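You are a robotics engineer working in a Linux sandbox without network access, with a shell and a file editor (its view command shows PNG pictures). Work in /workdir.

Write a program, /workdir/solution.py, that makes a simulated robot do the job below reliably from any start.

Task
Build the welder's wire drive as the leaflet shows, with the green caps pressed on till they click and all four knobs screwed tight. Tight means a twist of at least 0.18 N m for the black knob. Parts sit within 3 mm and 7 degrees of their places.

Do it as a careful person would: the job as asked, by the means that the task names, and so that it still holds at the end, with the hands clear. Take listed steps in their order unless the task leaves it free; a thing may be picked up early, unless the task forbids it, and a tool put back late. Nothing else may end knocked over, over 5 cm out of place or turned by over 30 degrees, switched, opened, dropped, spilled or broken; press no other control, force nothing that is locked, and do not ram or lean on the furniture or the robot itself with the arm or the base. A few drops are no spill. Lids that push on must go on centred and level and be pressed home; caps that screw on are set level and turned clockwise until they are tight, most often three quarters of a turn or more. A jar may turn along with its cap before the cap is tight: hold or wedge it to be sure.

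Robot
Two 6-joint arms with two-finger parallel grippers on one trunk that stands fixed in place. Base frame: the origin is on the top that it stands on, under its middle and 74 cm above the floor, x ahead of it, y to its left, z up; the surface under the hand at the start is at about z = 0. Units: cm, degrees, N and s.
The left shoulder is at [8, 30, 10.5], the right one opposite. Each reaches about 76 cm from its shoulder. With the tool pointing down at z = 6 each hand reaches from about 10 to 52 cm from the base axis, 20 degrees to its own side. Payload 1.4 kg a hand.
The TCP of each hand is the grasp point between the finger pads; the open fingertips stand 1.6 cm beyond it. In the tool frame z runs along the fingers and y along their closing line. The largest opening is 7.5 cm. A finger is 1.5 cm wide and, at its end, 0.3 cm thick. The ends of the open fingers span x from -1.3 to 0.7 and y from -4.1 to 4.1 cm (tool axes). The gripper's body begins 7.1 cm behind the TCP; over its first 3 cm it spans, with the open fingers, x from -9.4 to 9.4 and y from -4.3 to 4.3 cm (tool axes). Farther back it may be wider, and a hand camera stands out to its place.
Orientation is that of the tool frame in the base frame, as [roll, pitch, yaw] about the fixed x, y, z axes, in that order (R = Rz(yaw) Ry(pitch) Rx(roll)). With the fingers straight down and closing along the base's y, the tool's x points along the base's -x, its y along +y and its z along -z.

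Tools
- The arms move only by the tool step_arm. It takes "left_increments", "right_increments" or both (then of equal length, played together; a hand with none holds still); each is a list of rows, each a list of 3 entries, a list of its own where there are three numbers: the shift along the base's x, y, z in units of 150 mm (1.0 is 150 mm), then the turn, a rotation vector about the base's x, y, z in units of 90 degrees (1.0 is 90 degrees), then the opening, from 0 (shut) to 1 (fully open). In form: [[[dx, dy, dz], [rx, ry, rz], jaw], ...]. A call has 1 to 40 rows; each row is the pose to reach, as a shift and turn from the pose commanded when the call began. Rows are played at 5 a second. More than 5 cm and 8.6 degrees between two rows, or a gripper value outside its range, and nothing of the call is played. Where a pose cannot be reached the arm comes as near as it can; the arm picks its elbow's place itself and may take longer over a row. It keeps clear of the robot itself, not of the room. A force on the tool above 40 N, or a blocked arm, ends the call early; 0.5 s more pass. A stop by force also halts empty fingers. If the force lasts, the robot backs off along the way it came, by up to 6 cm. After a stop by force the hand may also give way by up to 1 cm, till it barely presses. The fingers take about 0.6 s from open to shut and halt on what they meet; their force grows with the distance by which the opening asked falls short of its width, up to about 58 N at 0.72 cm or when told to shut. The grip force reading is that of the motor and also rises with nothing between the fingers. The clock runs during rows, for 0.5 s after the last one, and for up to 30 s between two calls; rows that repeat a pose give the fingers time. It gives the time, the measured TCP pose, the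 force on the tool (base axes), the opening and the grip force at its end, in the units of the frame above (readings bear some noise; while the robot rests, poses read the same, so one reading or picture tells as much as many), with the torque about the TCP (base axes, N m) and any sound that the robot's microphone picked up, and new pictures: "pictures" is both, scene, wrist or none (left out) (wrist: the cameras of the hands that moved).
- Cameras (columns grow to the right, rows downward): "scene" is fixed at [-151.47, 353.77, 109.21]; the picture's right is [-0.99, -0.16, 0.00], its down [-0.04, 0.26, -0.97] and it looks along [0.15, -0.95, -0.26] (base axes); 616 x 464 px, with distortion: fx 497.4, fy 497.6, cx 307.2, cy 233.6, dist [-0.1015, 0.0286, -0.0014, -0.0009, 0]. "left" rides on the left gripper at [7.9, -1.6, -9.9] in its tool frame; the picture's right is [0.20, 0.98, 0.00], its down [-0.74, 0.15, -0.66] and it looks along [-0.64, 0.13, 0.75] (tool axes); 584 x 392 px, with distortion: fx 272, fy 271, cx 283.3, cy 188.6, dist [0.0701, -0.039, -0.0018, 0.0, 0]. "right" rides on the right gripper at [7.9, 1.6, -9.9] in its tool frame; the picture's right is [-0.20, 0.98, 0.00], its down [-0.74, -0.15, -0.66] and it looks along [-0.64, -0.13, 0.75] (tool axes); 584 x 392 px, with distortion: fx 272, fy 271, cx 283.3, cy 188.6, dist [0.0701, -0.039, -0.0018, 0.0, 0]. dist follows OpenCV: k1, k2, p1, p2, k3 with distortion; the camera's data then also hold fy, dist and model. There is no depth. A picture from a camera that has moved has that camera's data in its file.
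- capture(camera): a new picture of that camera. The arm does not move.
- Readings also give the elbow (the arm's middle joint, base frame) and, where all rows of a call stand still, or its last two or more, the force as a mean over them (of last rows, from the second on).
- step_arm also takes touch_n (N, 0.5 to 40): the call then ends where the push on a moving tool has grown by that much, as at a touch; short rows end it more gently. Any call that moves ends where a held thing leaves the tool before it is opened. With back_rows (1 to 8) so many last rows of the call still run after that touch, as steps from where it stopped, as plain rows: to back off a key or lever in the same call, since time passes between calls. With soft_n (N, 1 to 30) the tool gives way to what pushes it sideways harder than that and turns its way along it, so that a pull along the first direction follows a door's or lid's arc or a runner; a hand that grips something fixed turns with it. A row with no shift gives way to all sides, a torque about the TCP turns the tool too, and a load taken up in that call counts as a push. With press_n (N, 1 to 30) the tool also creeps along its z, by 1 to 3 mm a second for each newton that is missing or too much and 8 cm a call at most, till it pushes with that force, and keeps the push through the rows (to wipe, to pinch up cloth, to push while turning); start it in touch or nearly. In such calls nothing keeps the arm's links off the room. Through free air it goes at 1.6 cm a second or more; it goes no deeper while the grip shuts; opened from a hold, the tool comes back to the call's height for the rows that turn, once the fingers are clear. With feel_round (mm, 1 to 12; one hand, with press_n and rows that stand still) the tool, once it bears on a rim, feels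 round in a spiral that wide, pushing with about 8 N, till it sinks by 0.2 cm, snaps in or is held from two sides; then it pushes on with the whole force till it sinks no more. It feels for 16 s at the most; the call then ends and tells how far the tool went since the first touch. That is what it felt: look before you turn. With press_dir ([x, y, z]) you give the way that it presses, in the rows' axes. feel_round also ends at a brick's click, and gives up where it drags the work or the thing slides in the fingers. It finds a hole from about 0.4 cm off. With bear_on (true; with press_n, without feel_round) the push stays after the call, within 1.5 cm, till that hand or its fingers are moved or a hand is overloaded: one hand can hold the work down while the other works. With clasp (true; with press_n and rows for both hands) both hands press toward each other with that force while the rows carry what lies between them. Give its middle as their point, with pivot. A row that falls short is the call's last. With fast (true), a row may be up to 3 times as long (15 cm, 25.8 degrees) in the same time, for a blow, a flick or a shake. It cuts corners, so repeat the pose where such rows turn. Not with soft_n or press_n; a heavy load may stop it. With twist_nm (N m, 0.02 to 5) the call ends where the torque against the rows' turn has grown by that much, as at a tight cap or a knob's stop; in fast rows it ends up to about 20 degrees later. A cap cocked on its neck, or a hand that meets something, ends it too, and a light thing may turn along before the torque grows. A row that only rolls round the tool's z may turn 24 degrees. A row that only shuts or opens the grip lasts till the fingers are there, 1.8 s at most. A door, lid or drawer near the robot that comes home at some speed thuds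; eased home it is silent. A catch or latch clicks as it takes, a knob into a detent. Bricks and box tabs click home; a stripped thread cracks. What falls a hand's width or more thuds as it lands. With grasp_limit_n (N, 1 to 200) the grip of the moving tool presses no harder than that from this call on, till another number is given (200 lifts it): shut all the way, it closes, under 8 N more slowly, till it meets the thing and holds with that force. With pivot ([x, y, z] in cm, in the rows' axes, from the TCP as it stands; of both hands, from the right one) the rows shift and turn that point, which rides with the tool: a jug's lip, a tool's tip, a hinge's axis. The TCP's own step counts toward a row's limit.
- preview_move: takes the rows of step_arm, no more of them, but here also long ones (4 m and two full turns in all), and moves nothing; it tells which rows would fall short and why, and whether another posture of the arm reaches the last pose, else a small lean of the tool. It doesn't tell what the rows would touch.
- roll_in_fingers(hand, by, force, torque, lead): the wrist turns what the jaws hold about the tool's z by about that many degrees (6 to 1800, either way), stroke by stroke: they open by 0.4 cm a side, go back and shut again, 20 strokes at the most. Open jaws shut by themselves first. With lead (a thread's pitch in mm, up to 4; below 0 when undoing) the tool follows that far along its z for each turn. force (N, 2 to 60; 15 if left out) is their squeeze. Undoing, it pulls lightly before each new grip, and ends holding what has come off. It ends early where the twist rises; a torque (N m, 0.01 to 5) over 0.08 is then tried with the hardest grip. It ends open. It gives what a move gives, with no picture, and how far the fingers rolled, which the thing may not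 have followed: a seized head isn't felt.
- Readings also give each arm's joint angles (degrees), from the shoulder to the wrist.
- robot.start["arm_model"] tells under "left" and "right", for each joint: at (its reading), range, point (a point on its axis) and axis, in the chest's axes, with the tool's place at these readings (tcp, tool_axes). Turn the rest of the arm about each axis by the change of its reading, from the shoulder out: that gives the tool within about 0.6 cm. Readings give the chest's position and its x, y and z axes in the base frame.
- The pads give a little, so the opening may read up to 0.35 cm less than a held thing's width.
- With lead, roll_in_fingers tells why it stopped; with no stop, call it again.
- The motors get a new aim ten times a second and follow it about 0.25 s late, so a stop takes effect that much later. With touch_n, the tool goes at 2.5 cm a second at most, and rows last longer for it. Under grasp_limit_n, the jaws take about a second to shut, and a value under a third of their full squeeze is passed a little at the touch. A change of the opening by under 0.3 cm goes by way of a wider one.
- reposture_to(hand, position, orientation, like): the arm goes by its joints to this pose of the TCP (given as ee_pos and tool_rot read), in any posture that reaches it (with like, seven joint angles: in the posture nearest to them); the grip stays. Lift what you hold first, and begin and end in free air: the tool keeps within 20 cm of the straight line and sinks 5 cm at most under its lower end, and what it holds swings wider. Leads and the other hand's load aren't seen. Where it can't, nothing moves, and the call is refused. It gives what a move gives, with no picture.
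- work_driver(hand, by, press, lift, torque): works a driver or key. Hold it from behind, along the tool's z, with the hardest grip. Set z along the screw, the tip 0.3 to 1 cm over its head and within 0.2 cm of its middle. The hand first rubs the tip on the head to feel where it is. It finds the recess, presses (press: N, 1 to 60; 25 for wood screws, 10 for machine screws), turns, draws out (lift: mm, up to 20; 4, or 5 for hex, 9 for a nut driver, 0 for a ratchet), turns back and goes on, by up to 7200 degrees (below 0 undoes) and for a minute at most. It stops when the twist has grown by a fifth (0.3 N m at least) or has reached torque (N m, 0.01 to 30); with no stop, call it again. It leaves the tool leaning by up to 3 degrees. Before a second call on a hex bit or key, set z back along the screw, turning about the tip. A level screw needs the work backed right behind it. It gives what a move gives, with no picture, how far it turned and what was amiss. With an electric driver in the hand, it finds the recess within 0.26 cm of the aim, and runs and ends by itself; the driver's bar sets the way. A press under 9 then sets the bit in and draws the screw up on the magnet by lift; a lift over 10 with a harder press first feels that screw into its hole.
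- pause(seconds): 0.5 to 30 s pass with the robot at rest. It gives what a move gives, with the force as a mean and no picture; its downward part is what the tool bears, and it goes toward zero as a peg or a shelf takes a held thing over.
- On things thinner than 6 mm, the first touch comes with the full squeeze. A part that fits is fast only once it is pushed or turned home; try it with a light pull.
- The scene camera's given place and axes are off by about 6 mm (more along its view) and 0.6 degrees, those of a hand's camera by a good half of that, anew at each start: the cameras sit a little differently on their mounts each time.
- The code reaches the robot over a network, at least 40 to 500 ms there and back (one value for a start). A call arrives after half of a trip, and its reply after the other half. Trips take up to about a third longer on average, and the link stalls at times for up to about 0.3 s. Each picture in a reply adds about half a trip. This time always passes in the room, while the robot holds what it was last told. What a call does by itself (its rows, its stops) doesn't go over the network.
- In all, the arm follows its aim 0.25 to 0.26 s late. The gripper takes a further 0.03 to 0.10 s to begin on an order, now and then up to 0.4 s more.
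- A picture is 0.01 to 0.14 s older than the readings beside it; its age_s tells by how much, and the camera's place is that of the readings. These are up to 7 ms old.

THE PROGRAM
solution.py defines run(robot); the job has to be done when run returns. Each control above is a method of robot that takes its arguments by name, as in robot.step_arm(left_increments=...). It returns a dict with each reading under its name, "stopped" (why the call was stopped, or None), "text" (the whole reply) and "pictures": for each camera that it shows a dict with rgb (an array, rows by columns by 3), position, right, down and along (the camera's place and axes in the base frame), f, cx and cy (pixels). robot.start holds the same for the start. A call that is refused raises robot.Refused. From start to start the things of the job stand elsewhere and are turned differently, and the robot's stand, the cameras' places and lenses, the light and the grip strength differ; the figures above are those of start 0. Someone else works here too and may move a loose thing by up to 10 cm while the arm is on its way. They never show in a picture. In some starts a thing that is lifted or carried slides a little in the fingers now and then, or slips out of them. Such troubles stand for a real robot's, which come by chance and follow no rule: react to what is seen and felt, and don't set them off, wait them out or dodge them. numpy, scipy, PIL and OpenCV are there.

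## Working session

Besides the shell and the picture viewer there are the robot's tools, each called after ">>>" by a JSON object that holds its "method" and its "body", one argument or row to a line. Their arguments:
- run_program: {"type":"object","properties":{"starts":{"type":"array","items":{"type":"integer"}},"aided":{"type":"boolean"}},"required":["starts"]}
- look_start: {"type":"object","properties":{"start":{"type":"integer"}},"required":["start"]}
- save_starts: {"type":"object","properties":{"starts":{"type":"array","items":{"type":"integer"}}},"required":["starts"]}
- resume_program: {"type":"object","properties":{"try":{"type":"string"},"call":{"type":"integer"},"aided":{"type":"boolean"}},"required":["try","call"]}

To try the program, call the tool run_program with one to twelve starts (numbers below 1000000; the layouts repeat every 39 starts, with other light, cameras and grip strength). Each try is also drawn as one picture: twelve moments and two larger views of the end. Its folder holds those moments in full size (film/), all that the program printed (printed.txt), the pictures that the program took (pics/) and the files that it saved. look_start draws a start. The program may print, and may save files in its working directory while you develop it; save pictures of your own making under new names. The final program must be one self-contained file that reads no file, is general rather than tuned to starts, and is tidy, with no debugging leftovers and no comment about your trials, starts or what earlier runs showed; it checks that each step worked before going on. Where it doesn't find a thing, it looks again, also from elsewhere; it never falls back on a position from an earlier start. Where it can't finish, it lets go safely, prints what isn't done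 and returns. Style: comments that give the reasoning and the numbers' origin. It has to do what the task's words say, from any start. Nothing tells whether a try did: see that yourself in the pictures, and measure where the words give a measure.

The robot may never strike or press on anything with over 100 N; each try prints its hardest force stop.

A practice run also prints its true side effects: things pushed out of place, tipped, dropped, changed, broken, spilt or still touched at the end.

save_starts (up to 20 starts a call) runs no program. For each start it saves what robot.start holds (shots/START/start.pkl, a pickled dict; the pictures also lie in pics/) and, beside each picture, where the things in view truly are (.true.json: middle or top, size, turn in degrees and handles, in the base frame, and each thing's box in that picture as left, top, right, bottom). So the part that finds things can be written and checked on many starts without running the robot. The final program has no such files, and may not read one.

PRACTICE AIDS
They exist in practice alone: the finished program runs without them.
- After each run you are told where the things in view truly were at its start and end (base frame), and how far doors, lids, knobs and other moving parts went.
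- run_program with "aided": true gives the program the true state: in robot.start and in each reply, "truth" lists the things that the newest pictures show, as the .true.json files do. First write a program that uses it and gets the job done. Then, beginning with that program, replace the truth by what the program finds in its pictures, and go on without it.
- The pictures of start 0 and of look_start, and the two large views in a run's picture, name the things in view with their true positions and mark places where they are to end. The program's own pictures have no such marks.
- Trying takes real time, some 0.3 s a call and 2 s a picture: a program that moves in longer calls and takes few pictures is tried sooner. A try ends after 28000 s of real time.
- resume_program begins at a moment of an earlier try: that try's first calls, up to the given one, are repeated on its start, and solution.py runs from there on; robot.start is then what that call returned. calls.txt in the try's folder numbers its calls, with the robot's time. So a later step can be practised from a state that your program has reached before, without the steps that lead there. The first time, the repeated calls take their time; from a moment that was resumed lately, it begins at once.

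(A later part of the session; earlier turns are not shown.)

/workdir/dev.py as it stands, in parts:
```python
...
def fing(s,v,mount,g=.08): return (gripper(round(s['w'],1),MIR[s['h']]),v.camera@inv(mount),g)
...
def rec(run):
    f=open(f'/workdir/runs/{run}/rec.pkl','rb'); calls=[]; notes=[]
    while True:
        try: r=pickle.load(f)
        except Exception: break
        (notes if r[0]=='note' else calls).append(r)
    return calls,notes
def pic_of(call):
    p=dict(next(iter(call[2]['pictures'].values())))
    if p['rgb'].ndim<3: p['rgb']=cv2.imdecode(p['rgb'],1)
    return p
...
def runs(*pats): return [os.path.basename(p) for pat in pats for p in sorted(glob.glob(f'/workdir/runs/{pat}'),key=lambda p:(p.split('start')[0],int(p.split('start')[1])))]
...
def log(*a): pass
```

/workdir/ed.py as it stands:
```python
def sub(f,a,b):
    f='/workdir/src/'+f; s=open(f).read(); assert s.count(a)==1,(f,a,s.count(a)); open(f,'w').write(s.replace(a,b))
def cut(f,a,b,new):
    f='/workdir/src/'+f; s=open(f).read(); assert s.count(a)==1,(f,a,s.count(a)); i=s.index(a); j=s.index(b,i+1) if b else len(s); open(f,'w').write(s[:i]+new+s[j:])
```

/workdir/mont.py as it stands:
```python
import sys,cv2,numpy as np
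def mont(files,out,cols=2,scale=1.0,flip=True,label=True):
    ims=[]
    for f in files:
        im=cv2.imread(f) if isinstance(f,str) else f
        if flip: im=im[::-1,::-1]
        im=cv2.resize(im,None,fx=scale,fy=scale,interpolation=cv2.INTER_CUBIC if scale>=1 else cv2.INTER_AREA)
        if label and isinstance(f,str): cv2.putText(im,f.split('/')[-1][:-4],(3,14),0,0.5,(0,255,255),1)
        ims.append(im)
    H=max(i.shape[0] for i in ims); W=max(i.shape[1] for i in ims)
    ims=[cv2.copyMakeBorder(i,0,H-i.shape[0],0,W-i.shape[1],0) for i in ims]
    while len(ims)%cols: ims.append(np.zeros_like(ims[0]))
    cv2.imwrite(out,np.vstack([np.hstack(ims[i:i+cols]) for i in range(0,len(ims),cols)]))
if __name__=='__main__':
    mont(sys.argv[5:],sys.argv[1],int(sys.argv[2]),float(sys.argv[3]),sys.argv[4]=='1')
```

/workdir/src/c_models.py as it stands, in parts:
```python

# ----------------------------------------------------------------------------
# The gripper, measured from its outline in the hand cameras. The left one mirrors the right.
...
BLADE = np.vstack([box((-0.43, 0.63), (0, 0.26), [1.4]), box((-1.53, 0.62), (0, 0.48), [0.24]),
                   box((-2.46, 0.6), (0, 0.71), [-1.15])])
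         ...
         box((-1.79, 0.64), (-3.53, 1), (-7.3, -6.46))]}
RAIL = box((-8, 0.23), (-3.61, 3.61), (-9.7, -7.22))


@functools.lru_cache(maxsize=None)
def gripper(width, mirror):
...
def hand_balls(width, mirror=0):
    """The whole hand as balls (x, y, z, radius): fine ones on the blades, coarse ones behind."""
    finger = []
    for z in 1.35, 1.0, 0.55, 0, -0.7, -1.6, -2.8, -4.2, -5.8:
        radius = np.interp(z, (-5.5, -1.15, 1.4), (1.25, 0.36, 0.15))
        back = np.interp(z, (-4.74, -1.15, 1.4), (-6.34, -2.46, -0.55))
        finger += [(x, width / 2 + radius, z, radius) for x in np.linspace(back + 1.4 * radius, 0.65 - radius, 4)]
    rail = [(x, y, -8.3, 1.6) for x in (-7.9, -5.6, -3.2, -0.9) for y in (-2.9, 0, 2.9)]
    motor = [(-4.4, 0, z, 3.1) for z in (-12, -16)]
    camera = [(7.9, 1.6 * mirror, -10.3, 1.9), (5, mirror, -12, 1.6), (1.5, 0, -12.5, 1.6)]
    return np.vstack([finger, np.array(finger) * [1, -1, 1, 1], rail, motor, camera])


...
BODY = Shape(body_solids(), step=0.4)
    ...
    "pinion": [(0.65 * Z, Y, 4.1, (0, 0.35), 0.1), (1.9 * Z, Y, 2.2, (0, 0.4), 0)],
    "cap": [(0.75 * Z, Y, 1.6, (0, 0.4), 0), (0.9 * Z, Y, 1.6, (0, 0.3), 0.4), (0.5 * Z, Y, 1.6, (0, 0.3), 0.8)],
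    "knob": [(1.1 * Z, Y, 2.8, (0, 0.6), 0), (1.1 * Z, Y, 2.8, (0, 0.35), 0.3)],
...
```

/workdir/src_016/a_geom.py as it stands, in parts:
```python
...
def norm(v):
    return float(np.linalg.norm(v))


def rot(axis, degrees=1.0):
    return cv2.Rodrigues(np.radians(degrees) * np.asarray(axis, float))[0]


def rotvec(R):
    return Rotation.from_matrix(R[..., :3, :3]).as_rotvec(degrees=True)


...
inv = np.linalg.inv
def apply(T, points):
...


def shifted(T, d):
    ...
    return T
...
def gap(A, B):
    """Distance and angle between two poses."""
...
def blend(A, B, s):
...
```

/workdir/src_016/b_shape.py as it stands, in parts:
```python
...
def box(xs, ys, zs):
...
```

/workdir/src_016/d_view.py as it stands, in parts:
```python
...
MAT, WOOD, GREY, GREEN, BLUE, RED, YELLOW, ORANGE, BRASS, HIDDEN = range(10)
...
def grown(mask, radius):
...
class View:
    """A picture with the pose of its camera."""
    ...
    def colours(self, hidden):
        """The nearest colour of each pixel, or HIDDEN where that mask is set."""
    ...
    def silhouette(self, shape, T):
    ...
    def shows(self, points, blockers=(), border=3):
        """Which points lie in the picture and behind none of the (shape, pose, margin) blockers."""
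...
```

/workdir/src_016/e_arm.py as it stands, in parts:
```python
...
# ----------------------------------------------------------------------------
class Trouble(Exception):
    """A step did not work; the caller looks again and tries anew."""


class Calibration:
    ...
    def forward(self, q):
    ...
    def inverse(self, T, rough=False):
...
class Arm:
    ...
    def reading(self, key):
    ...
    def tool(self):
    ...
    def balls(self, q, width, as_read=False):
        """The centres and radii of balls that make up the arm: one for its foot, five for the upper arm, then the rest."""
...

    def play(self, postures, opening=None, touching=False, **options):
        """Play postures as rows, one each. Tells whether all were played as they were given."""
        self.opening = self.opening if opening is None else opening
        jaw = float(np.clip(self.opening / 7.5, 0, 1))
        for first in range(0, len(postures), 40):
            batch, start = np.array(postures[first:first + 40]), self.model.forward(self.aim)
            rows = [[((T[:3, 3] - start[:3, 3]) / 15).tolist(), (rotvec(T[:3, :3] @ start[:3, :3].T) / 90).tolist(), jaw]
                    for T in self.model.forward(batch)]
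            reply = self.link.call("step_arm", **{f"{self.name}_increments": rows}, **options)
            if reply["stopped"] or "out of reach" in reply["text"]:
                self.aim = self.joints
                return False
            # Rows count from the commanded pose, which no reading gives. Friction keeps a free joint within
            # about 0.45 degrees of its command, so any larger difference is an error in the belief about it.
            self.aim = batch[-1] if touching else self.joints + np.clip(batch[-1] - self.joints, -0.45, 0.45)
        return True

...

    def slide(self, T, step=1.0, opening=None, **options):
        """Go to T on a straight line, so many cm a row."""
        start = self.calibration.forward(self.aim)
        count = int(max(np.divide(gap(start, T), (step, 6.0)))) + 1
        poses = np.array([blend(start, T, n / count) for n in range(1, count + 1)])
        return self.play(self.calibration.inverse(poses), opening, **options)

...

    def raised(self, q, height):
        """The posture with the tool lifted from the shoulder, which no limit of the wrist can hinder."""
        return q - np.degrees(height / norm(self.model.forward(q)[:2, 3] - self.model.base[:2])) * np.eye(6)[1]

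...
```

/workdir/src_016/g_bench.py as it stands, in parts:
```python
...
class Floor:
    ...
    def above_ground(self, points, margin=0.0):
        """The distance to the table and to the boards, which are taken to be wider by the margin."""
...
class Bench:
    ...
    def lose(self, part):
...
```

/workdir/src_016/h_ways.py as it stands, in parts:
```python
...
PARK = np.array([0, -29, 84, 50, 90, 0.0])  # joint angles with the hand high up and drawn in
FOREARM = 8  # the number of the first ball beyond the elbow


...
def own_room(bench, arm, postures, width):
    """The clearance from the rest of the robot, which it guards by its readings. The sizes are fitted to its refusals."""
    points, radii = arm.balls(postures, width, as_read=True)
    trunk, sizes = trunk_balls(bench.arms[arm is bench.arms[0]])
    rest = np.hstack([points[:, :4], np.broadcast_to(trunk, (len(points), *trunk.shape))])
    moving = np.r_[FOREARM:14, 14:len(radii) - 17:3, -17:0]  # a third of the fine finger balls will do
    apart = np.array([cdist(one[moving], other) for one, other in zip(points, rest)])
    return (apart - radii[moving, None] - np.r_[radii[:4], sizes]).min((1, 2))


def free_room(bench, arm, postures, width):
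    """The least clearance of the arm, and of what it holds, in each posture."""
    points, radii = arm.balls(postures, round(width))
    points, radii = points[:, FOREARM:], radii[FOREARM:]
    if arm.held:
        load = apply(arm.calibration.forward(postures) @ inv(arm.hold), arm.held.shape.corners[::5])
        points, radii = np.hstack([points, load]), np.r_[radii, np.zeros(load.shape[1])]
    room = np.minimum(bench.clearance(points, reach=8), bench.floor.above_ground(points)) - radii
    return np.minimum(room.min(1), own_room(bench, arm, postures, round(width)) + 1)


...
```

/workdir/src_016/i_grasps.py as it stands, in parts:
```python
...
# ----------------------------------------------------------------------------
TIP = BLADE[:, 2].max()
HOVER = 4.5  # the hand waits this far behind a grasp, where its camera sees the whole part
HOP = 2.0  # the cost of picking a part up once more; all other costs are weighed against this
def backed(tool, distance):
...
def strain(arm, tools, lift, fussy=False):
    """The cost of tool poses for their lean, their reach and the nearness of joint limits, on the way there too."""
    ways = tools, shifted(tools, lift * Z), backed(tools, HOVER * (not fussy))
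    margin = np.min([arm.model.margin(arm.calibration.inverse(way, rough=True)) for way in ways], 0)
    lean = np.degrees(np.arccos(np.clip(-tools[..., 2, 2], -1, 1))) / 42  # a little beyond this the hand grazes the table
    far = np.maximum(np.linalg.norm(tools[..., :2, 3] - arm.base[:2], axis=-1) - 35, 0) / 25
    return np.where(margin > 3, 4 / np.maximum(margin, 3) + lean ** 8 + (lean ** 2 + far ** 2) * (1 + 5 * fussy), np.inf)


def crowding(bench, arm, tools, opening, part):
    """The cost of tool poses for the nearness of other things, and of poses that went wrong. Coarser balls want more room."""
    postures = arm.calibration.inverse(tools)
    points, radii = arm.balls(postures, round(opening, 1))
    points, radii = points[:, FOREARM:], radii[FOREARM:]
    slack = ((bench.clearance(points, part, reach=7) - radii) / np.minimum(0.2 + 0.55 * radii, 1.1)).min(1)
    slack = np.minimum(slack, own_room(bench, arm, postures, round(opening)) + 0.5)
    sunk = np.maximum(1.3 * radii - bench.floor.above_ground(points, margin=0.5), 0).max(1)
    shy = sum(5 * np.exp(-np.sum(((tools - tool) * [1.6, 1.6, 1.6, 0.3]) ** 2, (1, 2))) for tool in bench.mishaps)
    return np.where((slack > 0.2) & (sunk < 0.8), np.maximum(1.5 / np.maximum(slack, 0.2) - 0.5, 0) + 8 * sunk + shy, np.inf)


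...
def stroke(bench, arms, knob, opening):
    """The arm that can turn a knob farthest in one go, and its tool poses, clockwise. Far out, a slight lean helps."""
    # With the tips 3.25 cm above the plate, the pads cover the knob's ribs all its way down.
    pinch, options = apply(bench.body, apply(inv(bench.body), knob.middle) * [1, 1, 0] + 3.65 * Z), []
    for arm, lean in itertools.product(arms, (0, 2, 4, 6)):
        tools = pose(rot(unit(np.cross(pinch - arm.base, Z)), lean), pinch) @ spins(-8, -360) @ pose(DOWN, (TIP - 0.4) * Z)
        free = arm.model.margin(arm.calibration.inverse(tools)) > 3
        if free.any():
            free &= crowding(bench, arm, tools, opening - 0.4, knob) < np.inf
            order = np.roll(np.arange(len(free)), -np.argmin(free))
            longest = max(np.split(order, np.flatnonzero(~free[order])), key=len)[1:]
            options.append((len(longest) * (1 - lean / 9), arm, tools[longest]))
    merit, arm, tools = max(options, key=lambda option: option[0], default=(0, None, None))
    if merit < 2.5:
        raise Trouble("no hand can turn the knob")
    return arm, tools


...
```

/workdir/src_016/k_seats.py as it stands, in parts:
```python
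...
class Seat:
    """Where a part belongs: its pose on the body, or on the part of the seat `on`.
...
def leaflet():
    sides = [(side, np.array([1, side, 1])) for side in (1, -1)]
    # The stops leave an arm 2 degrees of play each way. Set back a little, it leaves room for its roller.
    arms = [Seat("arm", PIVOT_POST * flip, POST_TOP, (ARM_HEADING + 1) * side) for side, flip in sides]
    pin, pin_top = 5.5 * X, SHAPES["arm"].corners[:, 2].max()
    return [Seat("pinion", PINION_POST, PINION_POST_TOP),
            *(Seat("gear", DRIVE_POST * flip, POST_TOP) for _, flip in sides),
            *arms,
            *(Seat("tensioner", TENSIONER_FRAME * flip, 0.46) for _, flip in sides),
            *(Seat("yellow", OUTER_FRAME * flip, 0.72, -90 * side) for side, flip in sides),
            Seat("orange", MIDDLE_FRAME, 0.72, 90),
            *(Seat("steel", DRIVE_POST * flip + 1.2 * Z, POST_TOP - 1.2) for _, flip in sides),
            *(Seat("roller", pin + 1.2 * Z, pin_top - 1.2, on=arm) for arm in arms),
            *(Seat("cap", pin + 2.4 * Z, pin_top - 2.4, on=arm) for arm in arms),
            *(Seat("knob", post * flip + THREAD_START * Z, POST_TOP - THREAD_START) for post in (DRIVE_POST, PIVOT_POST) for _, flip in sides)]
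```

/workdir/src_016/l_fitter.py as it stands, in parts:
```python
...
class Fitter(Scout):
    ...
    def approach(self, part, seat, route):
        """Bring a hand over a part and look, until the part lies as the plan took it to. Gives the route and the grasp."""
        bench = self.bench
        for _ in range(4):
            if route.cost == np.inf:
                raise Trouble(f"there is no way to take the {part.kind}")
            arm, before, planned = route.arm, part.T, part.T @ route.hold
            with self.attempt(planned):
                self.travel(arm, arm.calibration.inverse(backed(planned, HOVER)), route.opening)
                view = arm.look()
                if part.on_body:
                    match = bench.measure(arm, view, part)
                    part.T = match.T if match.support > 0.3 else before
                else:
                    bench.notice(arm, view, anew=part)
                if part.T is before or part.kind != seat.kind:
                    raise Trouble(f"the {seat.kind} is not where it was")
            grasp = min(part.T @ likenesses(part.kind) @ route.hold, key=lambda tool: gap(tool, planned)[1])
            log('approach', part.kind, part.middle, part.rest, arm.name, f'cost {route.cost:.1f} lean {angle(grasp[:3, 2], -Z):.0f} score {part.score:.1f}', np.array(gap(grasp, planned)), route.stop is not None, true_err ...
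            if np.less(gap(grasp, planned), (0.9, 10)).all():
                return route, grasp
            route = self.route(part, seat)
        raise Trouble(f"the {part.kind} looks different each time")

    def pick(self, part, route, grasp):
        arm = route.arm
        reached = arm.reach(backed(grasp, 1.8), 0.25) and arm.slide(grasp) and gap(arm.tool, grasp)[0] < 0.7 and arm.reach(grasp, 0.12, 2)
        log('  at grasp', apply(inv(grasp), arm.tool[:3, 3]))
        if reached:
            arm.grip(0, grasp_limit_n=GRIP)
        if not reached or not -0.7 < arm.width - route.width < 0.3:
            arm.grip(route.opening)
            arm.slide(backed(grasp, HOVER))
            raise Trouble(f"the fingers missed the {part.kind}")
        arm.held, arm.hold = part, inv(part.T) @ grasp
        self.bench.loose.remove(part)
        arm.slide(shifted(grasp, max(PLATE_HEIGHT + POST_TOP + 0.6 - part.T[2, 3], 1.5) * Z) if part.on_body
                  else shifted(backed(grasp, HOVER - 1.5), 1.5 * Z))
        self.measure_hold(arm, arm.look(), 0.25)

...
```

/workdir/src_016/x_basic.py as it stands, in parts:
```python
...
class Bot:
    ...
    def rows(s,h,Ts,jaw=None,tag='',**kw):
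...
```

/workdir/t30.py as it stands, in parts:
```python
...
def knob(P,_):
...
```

```bash
cd /workdir && for r in 016_start0 016_start19; do awk '/approach steel/{p=1} /approach roller/{p=0} p' runs/$r/log.txt | grep -E "part|down|felt|>>|RESULT" | cut -c1-170 | head -40; done
```

```text
424 702s c58    >> None | left hand out of reach, approached as far as the arm can: row 2 (row 2: the arm would meet the robot's body; short by 0.5 cm and 0.0 degrees)
436 721s c60   part [-0.05 -0.14  3.52] tilt 0.1 TRUE [-0.16  0.04  0.13] tilt 2 yaw -171.0
440 725s c60   down 1.59 [0.01 0.06 1.73] [0.7, -0.5, 0.0]
441 726s c60   down 0.39 [ 0.12 -0.    0.58] [0.1, -0.2, -0.2]
442 727s c60   down -0.40 [ 0.12 -0.05 -0.12] [0.9, 0.1, 3.6]
443 727s c61   part [ 0.04  0.05 -0.02] tilt 3.1 TRUE [-0.08  0.04  0.07] tilt 2 yaw -171.0
448 732s c61   RESULT steel sup 0.53 off 0.00 turn 1.2 TRUE [-0.01  0.   -0.05] tilt 0 yaw -171.0
460 749s c62   part [-0.09  0.11  3.28] tilt 0.4 TRUE [0.18 0.09 0.17] tilt 2 yaw 165.0
465 754s c62   down 1.69 [-0.03  0.05  1.83] [1.6, -1.7, 0.8]
466 755s c62   down 0.49 [ 0.01 -0.03  1.02] [1.0, -1.2, 4.5]
467 756s c62   down -0.40 [-0.01 -0.01  0.96] [-1.1, -0.2, 9.0]
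468 773s c62    >> None | the left tool went since the first touch: [-0.05, 0.02, 0.01]
473 777s c62   part [-0.16  0.2   3.66] tilt 0.4 TRUE [0.24 0.1  0.19] tilt 2 yaw 165.0
479 782s c62   down 1.63 [ 0.07 -0.07  2.15] [-0.5, 0.4, 0.1]
480 784s c62   down 0.43 [-0.04 -0.1   0.95] [0.6, -1.0, 1.5]
481 785s c62   down -0.40 [-0.05 -0.09  0.91] [0.6, -0.9, 7.4]
482 801s c62    >> None | the left tool went since the first touch: [-0.06, 0.01, 0.01]
487 805s c62   part [-0.16  0.1   3.62] tilt 0.2 TRUE [0.15 0.1  0.23] tilt 2 yaw 165.0
491 809s c62   down 1.63 [-0.12  0.    1.57] [0.4, 1.1, 0.9]
492 810s c62   down 0.43 [-0.    0.06  0.95] [0.9, -1.6, 5.1]
493 812s c62   down -0.40 [-0.04 -0.01  0.91] [-0.2, -0.9, 10.4]
494 828s c63    >> None | the left tool went since the first touch: [-0.04, 0.01, 0.0]
504 846s c63   set down [17.97 54.13  0.07] [-0.07  0.14  0.05] [0.7, -0.4, 3.2]
520 870s c64   part [-0.08 -0.01  3.49] tilt 0.5 TRUE [-0.03  0.11  0.16] tilt 2 yaw 56.0
526 876s c64   down 1.68 [ 0.03 -0.04  1.79] [3.3, -2.4, 1.3]
527 877s c64   down 0.48 [0.05 0.05 1.05] [2.3, -3.1, 4.7]
528 881s c64    >> stopped in row 3 (left hand): it sank and bears again, or is held from two sides; the commanded pose is now the measured one | the left tool went since
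528 881s c64   felt [ 0.1   0.01 -0.15] [-0.3, 0.3, -1.0] [-0.38 -0.51  0.11]
530 883s c64   down -0.40 [ 0.13 -0.05 -0.22] [0.2, -0.3, 2.7]
531 883s c64   part [-0.   -0.32  0.04] tilt 6.6 TRUE [-0.01  0.35 -0.08] tilt 1 yaw 55.0
536 888s c64   RESULT steel sup 0.53 off 0.08 turn 0.6 TRUE [-0.11 -0.   -0.05] tilt 0 yaw 52.0
612 1118s c69   part [-0.03  0.28  3.53] tilt 0.4 TRUE [0.11 0.02 0.02] tilt 2 yaw -77.0
617 1123s c69   down 1.62 [ 0.02 -0.12  1.82] [-0.1, 0.1, -0.6]
618 1125s c69   down 0.42 [ 0.01 -0.18  1.13] [0.9, -0.6, 4.4]
619 1142s c69    >> None | the left tool went since the first touch: [-0.07, 0.03, 0.02]
623 1145s c70   part [-0.22 -0.02  3.35] tilt 2.3 TRUE [0.1  0.04 0.1 ] tilt 1 yaw -77.0
629 1152s c70   down 1.71 [-0.02  0.03  1.87] [0.9, -1.7, 0.2]
630 1153s c70   down 0.51 [-0.03  0.03  1.14] [2.1, -1.8, 4.2]
631 1158s c70    >> stopped in row 3 (left hand): it sank and bears again, or is held from two sides; the commanded pose is now the measured one | the left tool went sinc
631 1158s c70   felt [-0.17 -0.07 -0.01] [1.6, -0.1, 0.3] [-1.35 -1.21  0.2 ]
633 1160s c70   down -0.40 [-0.1  -0.06 -0.09] [0.4, -1.0, 1.4]
634 1160s c70   part [-0.01  0.05  0.1 ] tilt 3.7 TRUE [ 0.03 -0.05 -0.05] tilt 2 yaw -78.0
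639 1166s c70   RESULT steel sup 0.52 off 0.08 turn 2.2 TRUE [-0.01 -0.   -0.05] tilt 0 yaw -78.0
652 1193s c71   part [ 0.03 -0.15  3.74] tilt 0.9 TRUE [-0.04 -0.14  0.01] tilt 1 yaw 59.0
658 1200s c71   down 1.60 [ 0.08 -0.03  1.74] [0.3, 1.4, 0.5]
659 1201s c71   down 0.40 [ 0.09 -0.06  1.13] [2.9, 3.6, 5.8]
660 1215s c71    >> stopped in row 3 (right hand): it sank and bears again, or is held from two sides; the commanded pose is now the measured one | the right tool went si
660 1215s c71   felt [-0.08  0.16 -0.04] [0.9, -0.2, -0.4] [-0.68 -2.77 -0.22]
662 1217s c71   down -0.40 [-0.02  0.23 -0.16] [0.6, 0.7, 3.6]
663 1217s c72   part [-0.02  0.15 -0.09] tilt 3.2 TRUE [-0.01 -0.03  0.04] tilt 1 yaw 59.0
668 1223s c72   RESULT steel sup 0.48 off 0.07 turn 2.3 TRUE [-0.01  0.   -0.05] tilt 0 yaw 60.0
```

```bash
cd /workdir && cat > t32.py <<'E'
"""per insertion: true offset at first descent and outcome"""
import re,sys,glob
for f in sorted(glob.glob(f'runs/{sys.argv[1]}/log.txt')):
    kind=None; s=''
    for l in open(f):
        w=l.split()
        if ' approach ' in l: kind=w[4]
        if ' fit_in ' in l:
            if s: print(s)
            s=f'{f[9:-8]:8s}{w[0]:>5s} {kind:9s} L{w[7]} '
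        if '   down ' in l:
            v=re.findall(r'-?\d+\.\d*',l.split('down')[1]); 
            if float(v[3])>max(float(v[0])+.55,.28): s+=f'B{float(v[3]):.2f} '
        if 'felt' in l: s+='ok '
        if '>> None | the' in l and 'first touch' in l: s+='TIMEOUT '
        if 'RESULT' in l: s+='R '
        if 'TROUBLE' in l: s+='T '
    print(s)
E
python t32.py '016*' | grep -E " B" | sort -k3,3 | cut -c1-150; python - <<'E'
from dev import *
for run in runs('016*'):
    calls,_=rec(run); last=None
    for n,c in enumerate(calls):
        for t in c[2].get('truth') or []:
            if t['name']=='wire drive body':
                k=(tuple(t['centre']),t['yaw'],t['tilt'])
                if k!=last: print(run,n,k)
                last=k
E
```

```text
start19   237 arm       L8 B2.34 ok R 
start3    168 arm       L8 B3.30 ok R 
start4    169 arm       L7 B3.40 TIMEOUT B3.30 TIMEOUT R 
start0    596 cap       L5 B0.60 TIMEOUT B0.62 TIMEOUT R 
start3    628 cap       L2 B0.82 ok R 
start3    652 cap       L3 B0.74 ok R 
start4     89 gear      L1 B2.49 ok R 
start0    673 knob      L1 B0.55 TIMEOUT B0.56 TIMEOUT B0.54 TIMEOUT T 
start0    810 knob      L10 B0.90 TIMEOUT B0.77 TIMEOUT B0.55 TIMEOUT T 
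start0    863 knob      L1 B0.70 TIMEOUT B0.59 TIMEOUT B0.66 TIMEOUT T T 
start19   783 knob      L1 B0.48 TIMEOUT B0.43 TIMEOUT B0.49 TIMEOUT T 
start19   933 knob      L1 B0.43 TIMEOUT B0.42 TIMEOUT B0.39 TIMEOUT T 
start19   982 knob      L6 B0.55 TIMEOUT R R 
start19  1076 knob      L7 B0.55 TIMEOUT B0.55 TIMEOUT B0.96 TIMEOUT T 
start19  1132 knob      L9 B0.70 TIMEOUT R R T 
start3    680 knob      L1 B0.78 TIMEOUT B0.30 TIMEOUT R R 
start4    718 knob      L11 B0.39 TIMEOUT B0.39 TIMEOUT T 
start19   575 orange    L0 B0.63 TIMEOUT R 
start19   679 roller    L11 B1.88 ok R 
start19   707 roller    L19 B1.90 ok B0.95 ok R 
start3    514 roller    L15 B1.79 TIMEOUT B1.74 TIMEOUT B1.74 ok R 
start0    458 steel     L2 B0.96 TIMEOUT B0.91 TIMEOUT B0.91 TIMEOUT T 
start0    518 steel     L1 B1.05 ok R 
start19   610 steel     L1 B1.13 TIMEOUT B1.14 ok R 
start19   650 steel     L1 B1.13 ok R 
start3    393 steel     L1 B1.11 ok R 
start3    442 steel     L0 B2.32 ok B0.88 ok R 
start4    409 steel     L4 B0.78 ok R 
start19   345 tensioner L8 B0.33 TIMEOUT R T 
start0    369 yellow    L1 B0.56 TIMEOUT B0.62 ok R 
start3    339 yellow    L1 B0.79 ok R 
016_start0 0 ((33.5, 15.0, 4.9), -90.0, 0)
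016_start0 864 ((33.2, 15.6, 4.9), -93.0, 0)
016_start3 0 ((33.5, -15.0, 4.9), -90.0, 0)
016_start3 96 ((33.4, -15.0, 4.9), -90.0, 0)
016_start3 97 ((33.5, -15.0, 4.9), -90.0, 0)
016_start4 0 ((33.5, -35.0, 4.9), -90.0, 0)
016_start4 73 ((33.4, -35.0, 4.9), -90.0, 0)
016_start4 98 ((33.5, -35.0, 4.9), -90.0, 0)
016_start4 101 ((33.4, -35.0, 4.9), -90.0, 0)
016_start4 103 ((33.5, -35.0, 4.9), -90.0, 0)
016_start4 104 ((33.4, -35.0, 4.9), -90.0, 0)
016_start4 129 ((33.5, -35.0, 4.9), -90.0, 0)
016_start4 157 ((33.4, -35.0, 4.9), -90.0, 0)
016_start4 177 ((33.5, -35.0, 4.9), -90.0, 0)
016_start4 728 ((33.5, -35.0, 5.0), -90.0, 0)
016_start4 729 ((33.5, -34.8, 5.2), -90.0, 2)
016_start4 730 ((33.5, -34.6, 5.4), -90.0, 4)
016_start4 731 ((33.5, -34.6, 5.5), -90.0, 4)
016_start4 732 ((33.5, -34.8, 5.3), -90.0, 3)
016_start4 734 ((33.5, -34.8, 5.2), -90.0, 2)
016_start4 737 ((33.5, -35.0, 4.9), -90.0, 0)
016_start4 741 ((33.6, -34.9, 5.0), -89.0, 0)
016_start4 742 ((33.6, -34.8, 5.1), -89.0, 1)
016_start4 743 ((33.6, -34.5, 5.5), -89.0, 4)
016_start4 746 ((33.6, -34.5, 5.4), -89.0, 4)
016_start4 751 ((33.6, -34.7, 5.1), -89.0, 1)
016_start4 753 ((33.6, -34.4, 5.6), -89.0, 5)
016_start4 755 ((33.6, -34.4, 5.6), -89.0, 6)
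016_start4 756 ((33.6, -34.4, 5.7), -89.0, 6)
016_start4 758 ((33.6, -34.3, 5.7), -89.0, 6)
016_start4 761 ((32.0, -35.8, 4.9), -101.0, 0)
016_start19 0 ((33.5, -5.0, 4.9), -90.0, 0)
016_start19 275 ((33.4, -5.0, 4.9), -90.0, 0)
016_start19 286 ((33.5, -5.0, 4.9), -90.0, 0)
```

```bash
cd /workdir && awk '$1>=716 && $1<=748' runs/016_start4/log.txt | grep -vE "body|hold" | cut -c1-140; echo; awk '$1>=673 && $1<=705' runs/016_start0/log.txt | grep -E "part|down|>>" | cut -c1-140; echo;  awk '$1>=783 && $1<=815' runs/016_start19/log.txt | grep -E "part|down|>>" | cut -c1-140; awk '$1>=820 && $1<=866' runs/016_start0/log.txt | grep -E "part|down|>>|TRO" | cut -c1-140
```

```text
718 1231s c54 fit_in cost 0.7 lean 11 [-10.   8. 101.  69. 102. -93.]
720 1235s c54   part [-0.17  0.02  2.05] tilt 0.2 TRUE [ 0.1  -0.04 -0.48] tilt 4 yaw 12.0
722 1237s c54   above [-0.05 -0.02  0.97]
723 1239s c54   down -0.40 [-0.1  -0.08  0.39] [2.4, 1.3, 7.2]
724 1256s c54    >> None | the right tool went since the first touch: [-0.03, -0.02, -0.25]
731 1262s c54   part [-0.09  0.26  1.52] tilt 4.2 TRUE [ 0.12  0.05 -0.45] tilt 4 yaw 9.0
736 1266s c54   above [-0.06 -0.04  0.98]
737 1268s c54   down -0.40 [ 0.02 -0.39  0.39] [4.1, -3.4, -6.6]
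738 1286s c54    >> None | the right tool went since the first touch: [-0.02, 0.0, -0.27]
745 1292s c54   part [0.17 0.31 1.11] tilt 0.5 TRUE [0.08 0.16 0.06] tilt 4 yaw 9.0

675 1080s c74   part [-0.09  0.08  1.69] tilt 0.1 TRUE [ 0.11  0.16 -0.02] tilt 3 yaw -123.0
678 1084s c74   down -0.20 [-0.03 -0.05  0.55] [-2.0, 0.8, 4.5]
679 1100s c74    >> None | the left tool went since the first touch: [-0.02, 0.02, 0.0]
684 1104s c75   part [0.14 0.03 1.73] tilt 0.2 TRUE [ 0.07  0.11 -0.06] tilt 3 yaw -123.0
689 1110s c75   down -0.40 [ 0.13 -0.1   0.56] [0.7, -0.9, 5.4]
690 1126s c75    >> None | the left tool went since the first touch: [0.0, 0.03, 0.03]
695 1130s c75   part [-0.08 -0.03  1.49] tilt 1.1 TRUE [ 0.09  0.16 -0.02] tilt 3 yaw -123.0
701 1136s c75   down -0.40 [ 0.17 -0.09  0.54] [2.9, -2.2, 8.3]
702 1153s c75    >> None | the left tool went since the first touch: [-0.04, 0.01, 0.03]

785 1398s c81   part [-0.16  0.21  1.78] tilt 0.6 
790 1404s c81   down -0.40 [ 0.04 -0.01  0.48] [-0.4, 0.6, 6.1]
791 1421s c81    >> None | the right tool went since the first touch: [-0.05, 0.06, 0.04]
797 1426s c81   part [-0.01  0.04  1.81] tilt 0.8 
803 1434s c81   down -0.40 [0.08 0.06 0.43] [0.9, 2.8, 7.4]
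804 1451s c81    >> None | the right tool went since the first touch: [-0.07, 0.03, 0.04]
809 1455s c81   part [-0.14  0.21  1.63] tilt 0.7 
815 1462s c81   down -0.12 [ 0.03 -0.07  0.49] [1.0, 1.7, 4.2]
820 1405s c80   part [-0.16  0.1   1.8 ] tilt 3.4 
826 1411s c80   down -0.40 [0.04 0.13 0.77] [0.8, 2.7, 8.0]
827 1428s c80    >> None | the left tool went since the first touch: [-0.07, -0.24, -0.48]
834 1434s c80   part [0.18 0.13 1.8 ] tilt 5.8 
839 1438s c80   down -0.40 [ 0.12 -0.02  0.55] [1.4, 1.2, 7.2]
840 1456s c80    >> None | the left tool went since the first touch: [-0.01, 0.04, -0.31]
846 1461s c80 TROUBLE the knob does not go in
851 1470s c80   set down [ 7.84 54.09  0.5 ] [-0.08  0.11  0.45] [-0.2, -1.0, 6.8]
865 1489s c82   part [-0.05 -0.47  1.79] tilt 0.4 
```

```bash
cd /workdir && python - <<'E'
from ed import *
# hand model
cut('c_models.py','    """The whole hand as balls','# ------','''    """The whole hand as balls (x, y, z, radius): fine ones on the blades, then COARSE ones behind. Found by touching the table."""
    finger = []
    for z in TIP - 0.14, 1.0, 0.55, 0, -0.7, -1.6, -2.8, -4.2, -5.8:
        radius = np.interp(z, (-5.5, -1.15, 1.4), (1.25, 0.36, 0.15))
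        back = np.interp(z, (-4.74, -1.15, TIP), (-6.34, -2.46, -0.75))
        finger += [(x, width / 2 + radius, z, radius) for x in np.linspace(back + 1.4 * radius, 0.65 - radius, 4)]
    heels = [(-8.6, side * (width / 2 + 1), -6.15, 1.25) for side in (1, -1)]
    rail = [(x, y, -8.3, 1.6) for x in (-7.9, -5.6, -3.2, -0.9) for y in (-2.9, 0, 2.9)]
    motor = [(-4.4, 0, z, 3.1) for z in (-12, -16)]
    camera = [(8.2, 1.7 * mirror, -10.5, 1.7), (5, mirror, -12, 1.6), (1.5, 0, -12.5, 1.6)]
    return np.vstack([finger, np.array(finger) * [1, -1, 1, 1], heels, rail, motor, camera])


''')
sub('c_models.py','RAIL = box((-8, 0.23), (-3.61, 3.61), (-9.7, -7.22))\n','RAIL = box((-8, 0.23), (-3.61, 3.61), (-9.7, -7.22))\nTIP = 1.55  # the fingers touch things a little beyond their outline\nCOARSE = 19\n')
sub('i_grasps.py','TIP = BLADE[:, 2].max()\n','')
sub('c_models.py','''"cap": [(0.75 * Z, Y, 1.6, (0, 0.4), 0), (0.9 * Z, Y, 1.6, (0, 0.3), 0.4), (0.5 * Z, Y, 1.6, (0, 0.3), 0.8)],''','''"cap": [(0.8 * Z, Y, 1.6, (0, 0.45), 0), (0.9 * Z, Y, 1.6, (0, 0.35), 0.4), (0.5 * Z, Y, 1.6, (0, 0.3), 0.8)],''')
sub('i_grasps.py','''    # With the tips 3.25 cm above the plate, the pads cover the knob's ribs all its way down.
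    pinch, options = apply(bench.body, apply(inv(bench.body), knob.middle) * [1, 1, 0] + 3.65 * Z), []''','''    # With the tips 3.1 cm above the plate, the pads cover the knob's lobes all its way down.
    pinch, options = apply(bench.body, apply(inv(bench.body), knob.middle) * [1, 1, 0] + 3.5 * Z), []''')
sub('i_grasps.py',"/ 42  # a little beyond this the hand grazes the table","/ 47  # a little beyond this the camera grazes the table")
sub('i_grasps.py','''    points, radii = arm.balls(postures, round(opening, 1))
    points, radii = points[:, FOREARM:], radii[FOREARM:]
''','''    points, radii = arm.bulk(postures, round(opening, 1))
''')
sub('i_grasps.py','''    sunk = np.maximum(1.3 * radii - bench.floor.above_ground(points, margin=0.5), 0).max(1)
''','''    sunk = np.maximum((1.3 * radii - bench.floor.above_ground(points, margin=0.5)) * (1 + radii), 0).max(1)
''')
sub('i_grasps.py','(sunk < 0.8), np.maximum(1.5 / np.maximum(slack, 0.2) - 0.5, 0) + 8 * sunk','(sunk < 0.9), np.maximum(1.5 / np.maximum(slack, 0.2) - 0.5, 0) + 7 * sunk')
sub('h_ways.py','''    points, radii = arm.balls(postures, round(width))
    points, radii = points[:, FOREARM:], radii[FOREARM:]
''','''    points, radii = arm.bulk(postures, round(width))
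''')
sub('h_ways.py','FOREARM = 8  # the number of the first ball beyond the elbow\n','')
sub('h_ways.py','np.r_[FOREARM:14, 14:len(radii) - 17:3, -17:0]','np.r_[ELBOW + 2:HAND, HAND:len(radii) - COARSE:3, -COARSE:0]')
sub('e_arm.py','class Trouble(Exception):','''ELBOW, HAND = 6, 14  # where these begin in an arm's list of balls


class Trouble(Exception):''')
sub('e_arm.py','''    def play(self, postures''','''    def bulk(self, q, width):
        """The balls that have to keep off the room. The links bulge to 5.5 cm at their motors."""
        points, radii = self.balls(q, width)
        radii[:HAND] = 5.5
        return points[..., ELBOW:, :], radii[ELBOW:]

    def play(self, postures''')
cut('e_arm.py','    def slide(self','    def raised(','''    def slide(self, T, step=1.0, rest=0, **options):
        """Go to T on a straight line, so many cm a row, and stay there for `rest` rows."""
        start = self.calibration.forward(self.aim)
        count = int(max(np.divide(gap(start, T), (step, 6.0)))) + 1
        poses = np.array([blend(start, T, min(n / count, 1)) for n in range(1, count + rest + 1)])
        return self.play(self.calibration.inverse(poses), **options)

    def shift(self, by, step=0.4, **options):
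        """Move the command by so much, into whatever may be in the way."""
        return self.slide(shifted(self.calibration.forward(self.aim), by), step, touching=True, **options)

    def rub(self, push=0.55):
        """Rub to and fro on what the tool bears on, along a seven-pointed star. Tells whether the tool sank in."""
        start, swing = self.tool, 0.7
        for n in range(14):
            way = rot(Z, 1080 / 7 * n) @ X
            self.slide(shifted(start, swing * way - push * Z), 0.3, touching=True)
            went = self.tool[:3, 3] - start[:3, 3]
            log('    rub', f'{swing:.2f} {went @ way:.2f}', went, rotvec(self.tool @ inv(start)), self.reading('wrist_force'))
            if went[2] < -0.25:
                return True
            swing = np.clip(swing + 0.8 * (0.2 + 0.015 * n - went @ way), 0.4, 1.4)
        return False

    def reach(self, T, tolerance=0.1):
        """Go to T, and work off what friction leaves of the way. More than 1.5 cm in all is not friction."""
        whole, added = self.slide(T, rest=1), 0
        for _ in range(4):
            short = gap(self.tool, T)[0]
            added += short
            if not whole or short < tolerance or added > 1.5:
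                break
            whole = self.play([self.aim + self.calibration.inverse(T) - self.joints] * 2)
        return whole

''')
sub('l_fitter.py',"arm.reach(backed(grasp, 1.8), 0.25) and arm.slide(grasp) and gap(arm.tool, grasp)[0] < 0.7 and arm.reach(grasp, 0.12, 2)","arm.reach(backed(grasp, 1.8), 0.25) and arm.reach(grasp, 0.13) and gap(arm.tool, grasp)[0] < 0.5")
sub('l_fitter.py','''                if part.T is before or part.kind != seat.kind:
''','''                if part.T is before:
                    bench.lose(part)
                if part.T is before or part.kind != seat.kind:
''')
sub('k_seats.py','Seat("cap", pin + 2.4 * Z, pin_top - 2.4, on=arm)','Seat("cap", pin + 2.5 * Z, pin_top - 2.5, on=arm)')
E
cat where.py; python where.py 016_start3 50.3 2.1 1.4; grep -n "opening=" src/[a-w]*.py | head
```

```text
"""where.py run x y z [from] : crops of a true place in all noticed pictures"""
from dev import *
run=sys.argv[1]; P=np.array(sys.argv[2:5],float); calls,notes=rec(run); TB=true_body(calls); ims=[]
for _,tag,d in notes:
    if tag!='notice' or d['n']<int((sys.argv[5:]or[0])[0]): continue
    p=pic_of(calls[d['n']]); v=View(p,d['camera']); pt=apply(d['body']@inv(TB),P)
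    if v.shows(pt[None],[(gripper(round(d['w'],1),MIR[d['h']]),d['camera']@inv(d['mount']),0)])[0] and norm(pt-v.eye)<50:
        ims.append((norm(pt-v.eye),crop(v,p,pt,4,[(SHAPES[x[0]],x[1],[],(255,0,255)) for x in d['loose']],200,f"{d['n']} d{norm(pt-v.eye):.0f}")))
if os.path.exists('pics/m.png'): os.remove('pics/m.png')
mont([i for _,i in sorted(ims,key=lambda x:x[0])[:16]],'pics/m.png',8,1,False)
src/e_arm.py:140:    def play(self, postures, opening=None, touching=False, **options):
src/e_arm.py:157:    def follow(self, corners, opening=None):
src/j_job.py:16:    def travel(self, arm, posture, opening=None):
```

View /workdir/pics/m.png

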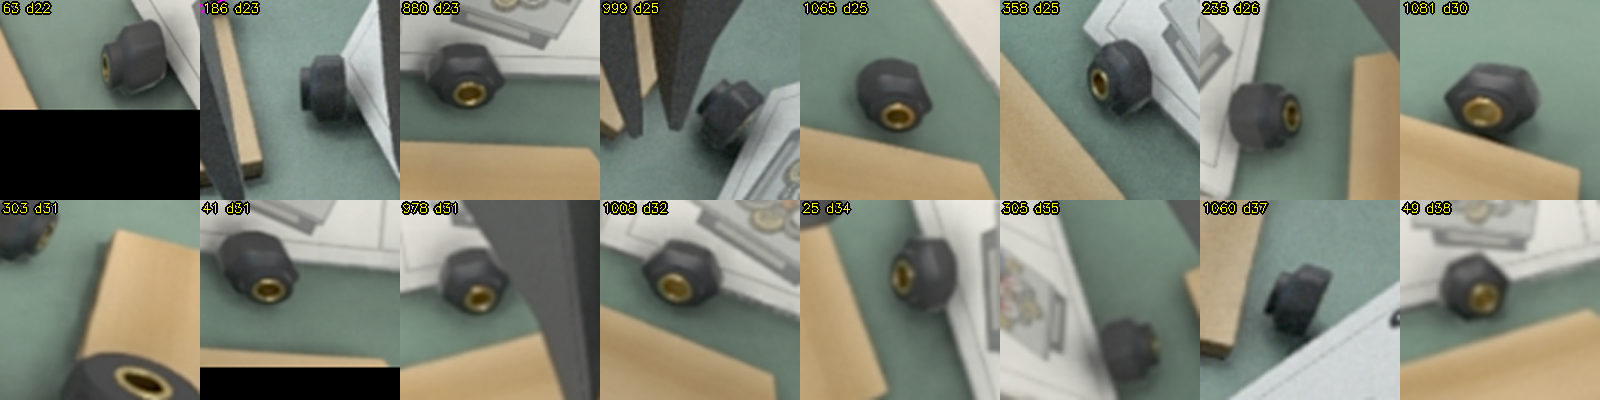

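```bash
cd /workdir && python - <<'E'
from dev import *
ims=[]
for run,ns in (('016_start19',None),('016_start3',None)):
    calls,notes=rec(run); D=[]
    for _,tag,d in notes:
        if tag!='notice' or d['n']<700: continue
        p=pic_of(calls[d['n']]); v=View(p,d['camera'])
        sh=v.shows(apply(d['body'],BODY.solids[0]),[fing(d,v,d['mount'])]).mean()
        if sh>.7: D.append((norm(v.eye-d['body'][:3,3]),d['n'],p,v,d))
    D.sort(key=lambda x:x[0])
    for _,n,p,v,d in D[:1]+D[3:4]:
        c=v.colours(grown(v.silhouette(*fing(d,v,d['mount'])[:2]),5)); table=np.median((v.rgb[...,1]/np.where(c==WOOD,1.25,1))[c<=WOOD]); L=v.rgb.mean(2)/table
        im=p['rgb'][::-1,::-1,::-1].copy(); m=np.where(c==GREY,np.digitize(L,[.6,.8,1.0,1.3,1.6])+1,0); ims+=[im,np.array([(60,90,60),(0,0,0),(0,0,200),(0,160,255),(130,130,130),(190,190,190),(255,255,255)],'uint8')[m][::-1,::-1].copy()]
cv2.imwrite('pics/m.png',cv2.resize(np.vstack([np.hstack(ims[i:i+4]) for i in range(0,len(ims)-3,4)]),None,fx=.8,fy=.8,interpolation=cv2.INTER_AREA))
E
```

```text
Traceback (most recent call last):
  File "<stdin>", line 14, in <module>
ValueError: need at least one array to concatenate
```

View /workdir/pics/m.png

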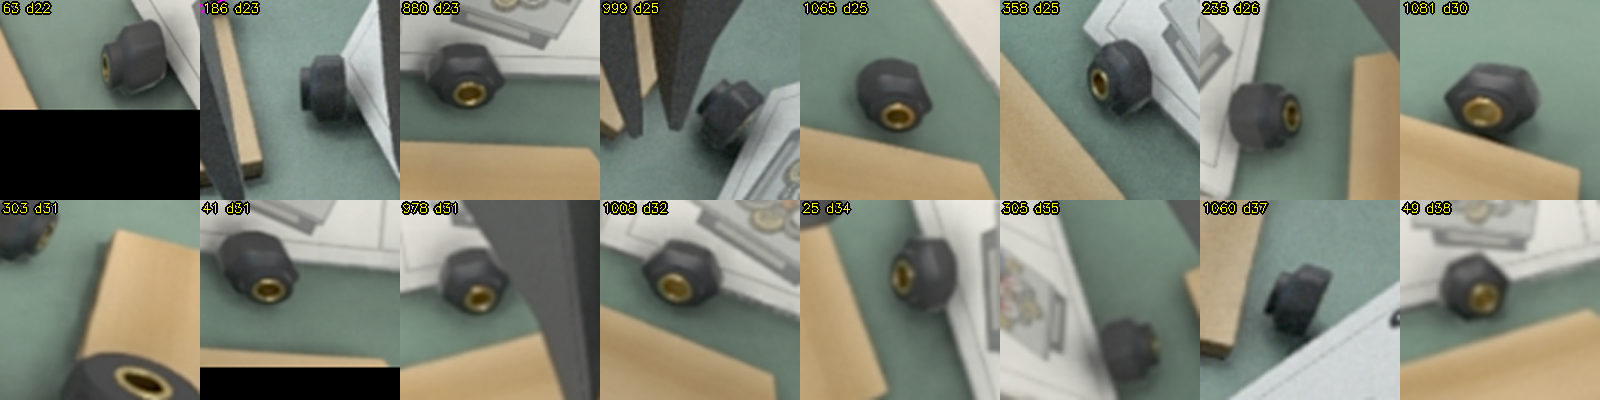

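```bash
cd /workdir && python - <<'E'
from dev import *
ims=[]
for run,ns in (('016_start19',None),('016_start3',None)):
    calls,notes=rec(run); D=[]
    for _,tag,d in notes:
        if tag!='notice' or d['n']<600: continue
        p=pic_of(calls[d['n']]); v=View(p,d['camera'])
        sh=v.shows(apply(d['body'],BODY.points[::10]),[fing(d,v,d['mount'])]).mean()
        D.append((-sh,d['n'],p,None,d))
    D.sort(key=lambda x:x[0])
    for _,n,p,v,d in D[:2]:
        v=View(p,d['camera'])
        c=v.colours(grown(v.silhouette(*fing(d,v,d['mount'])[:2]),5)); table=np.median((v.rgb[...,1]/np.where(c==WOOD,1.25,1))[c<=WOOD]); L=v.rgb.mean(2)/table
        im=p['rgb'][::-1,::-1,::-1].copy(); m=np.where(c==GREY,np.digitize(L,[.6,.8,1.0,1.3,1.6])+1,0); ims+=[im,np.array([(60,90,60),(0,0,0),(0,0,200),(0,160,255),(130,130,130),(190,190,190),(255,255,255)],'uint8')[m][::-1,::-1].copy()]
cv2.imwrite('pics/m.png',cv2.resize(np.vstack([np.hstack(ims[i:i+4]) for i in range(0,len(ims)-3,4)]),None,fx=.8,fy=.8,interpolation=cv2.INTER_AREA))
E
```

```text
(no output)
```

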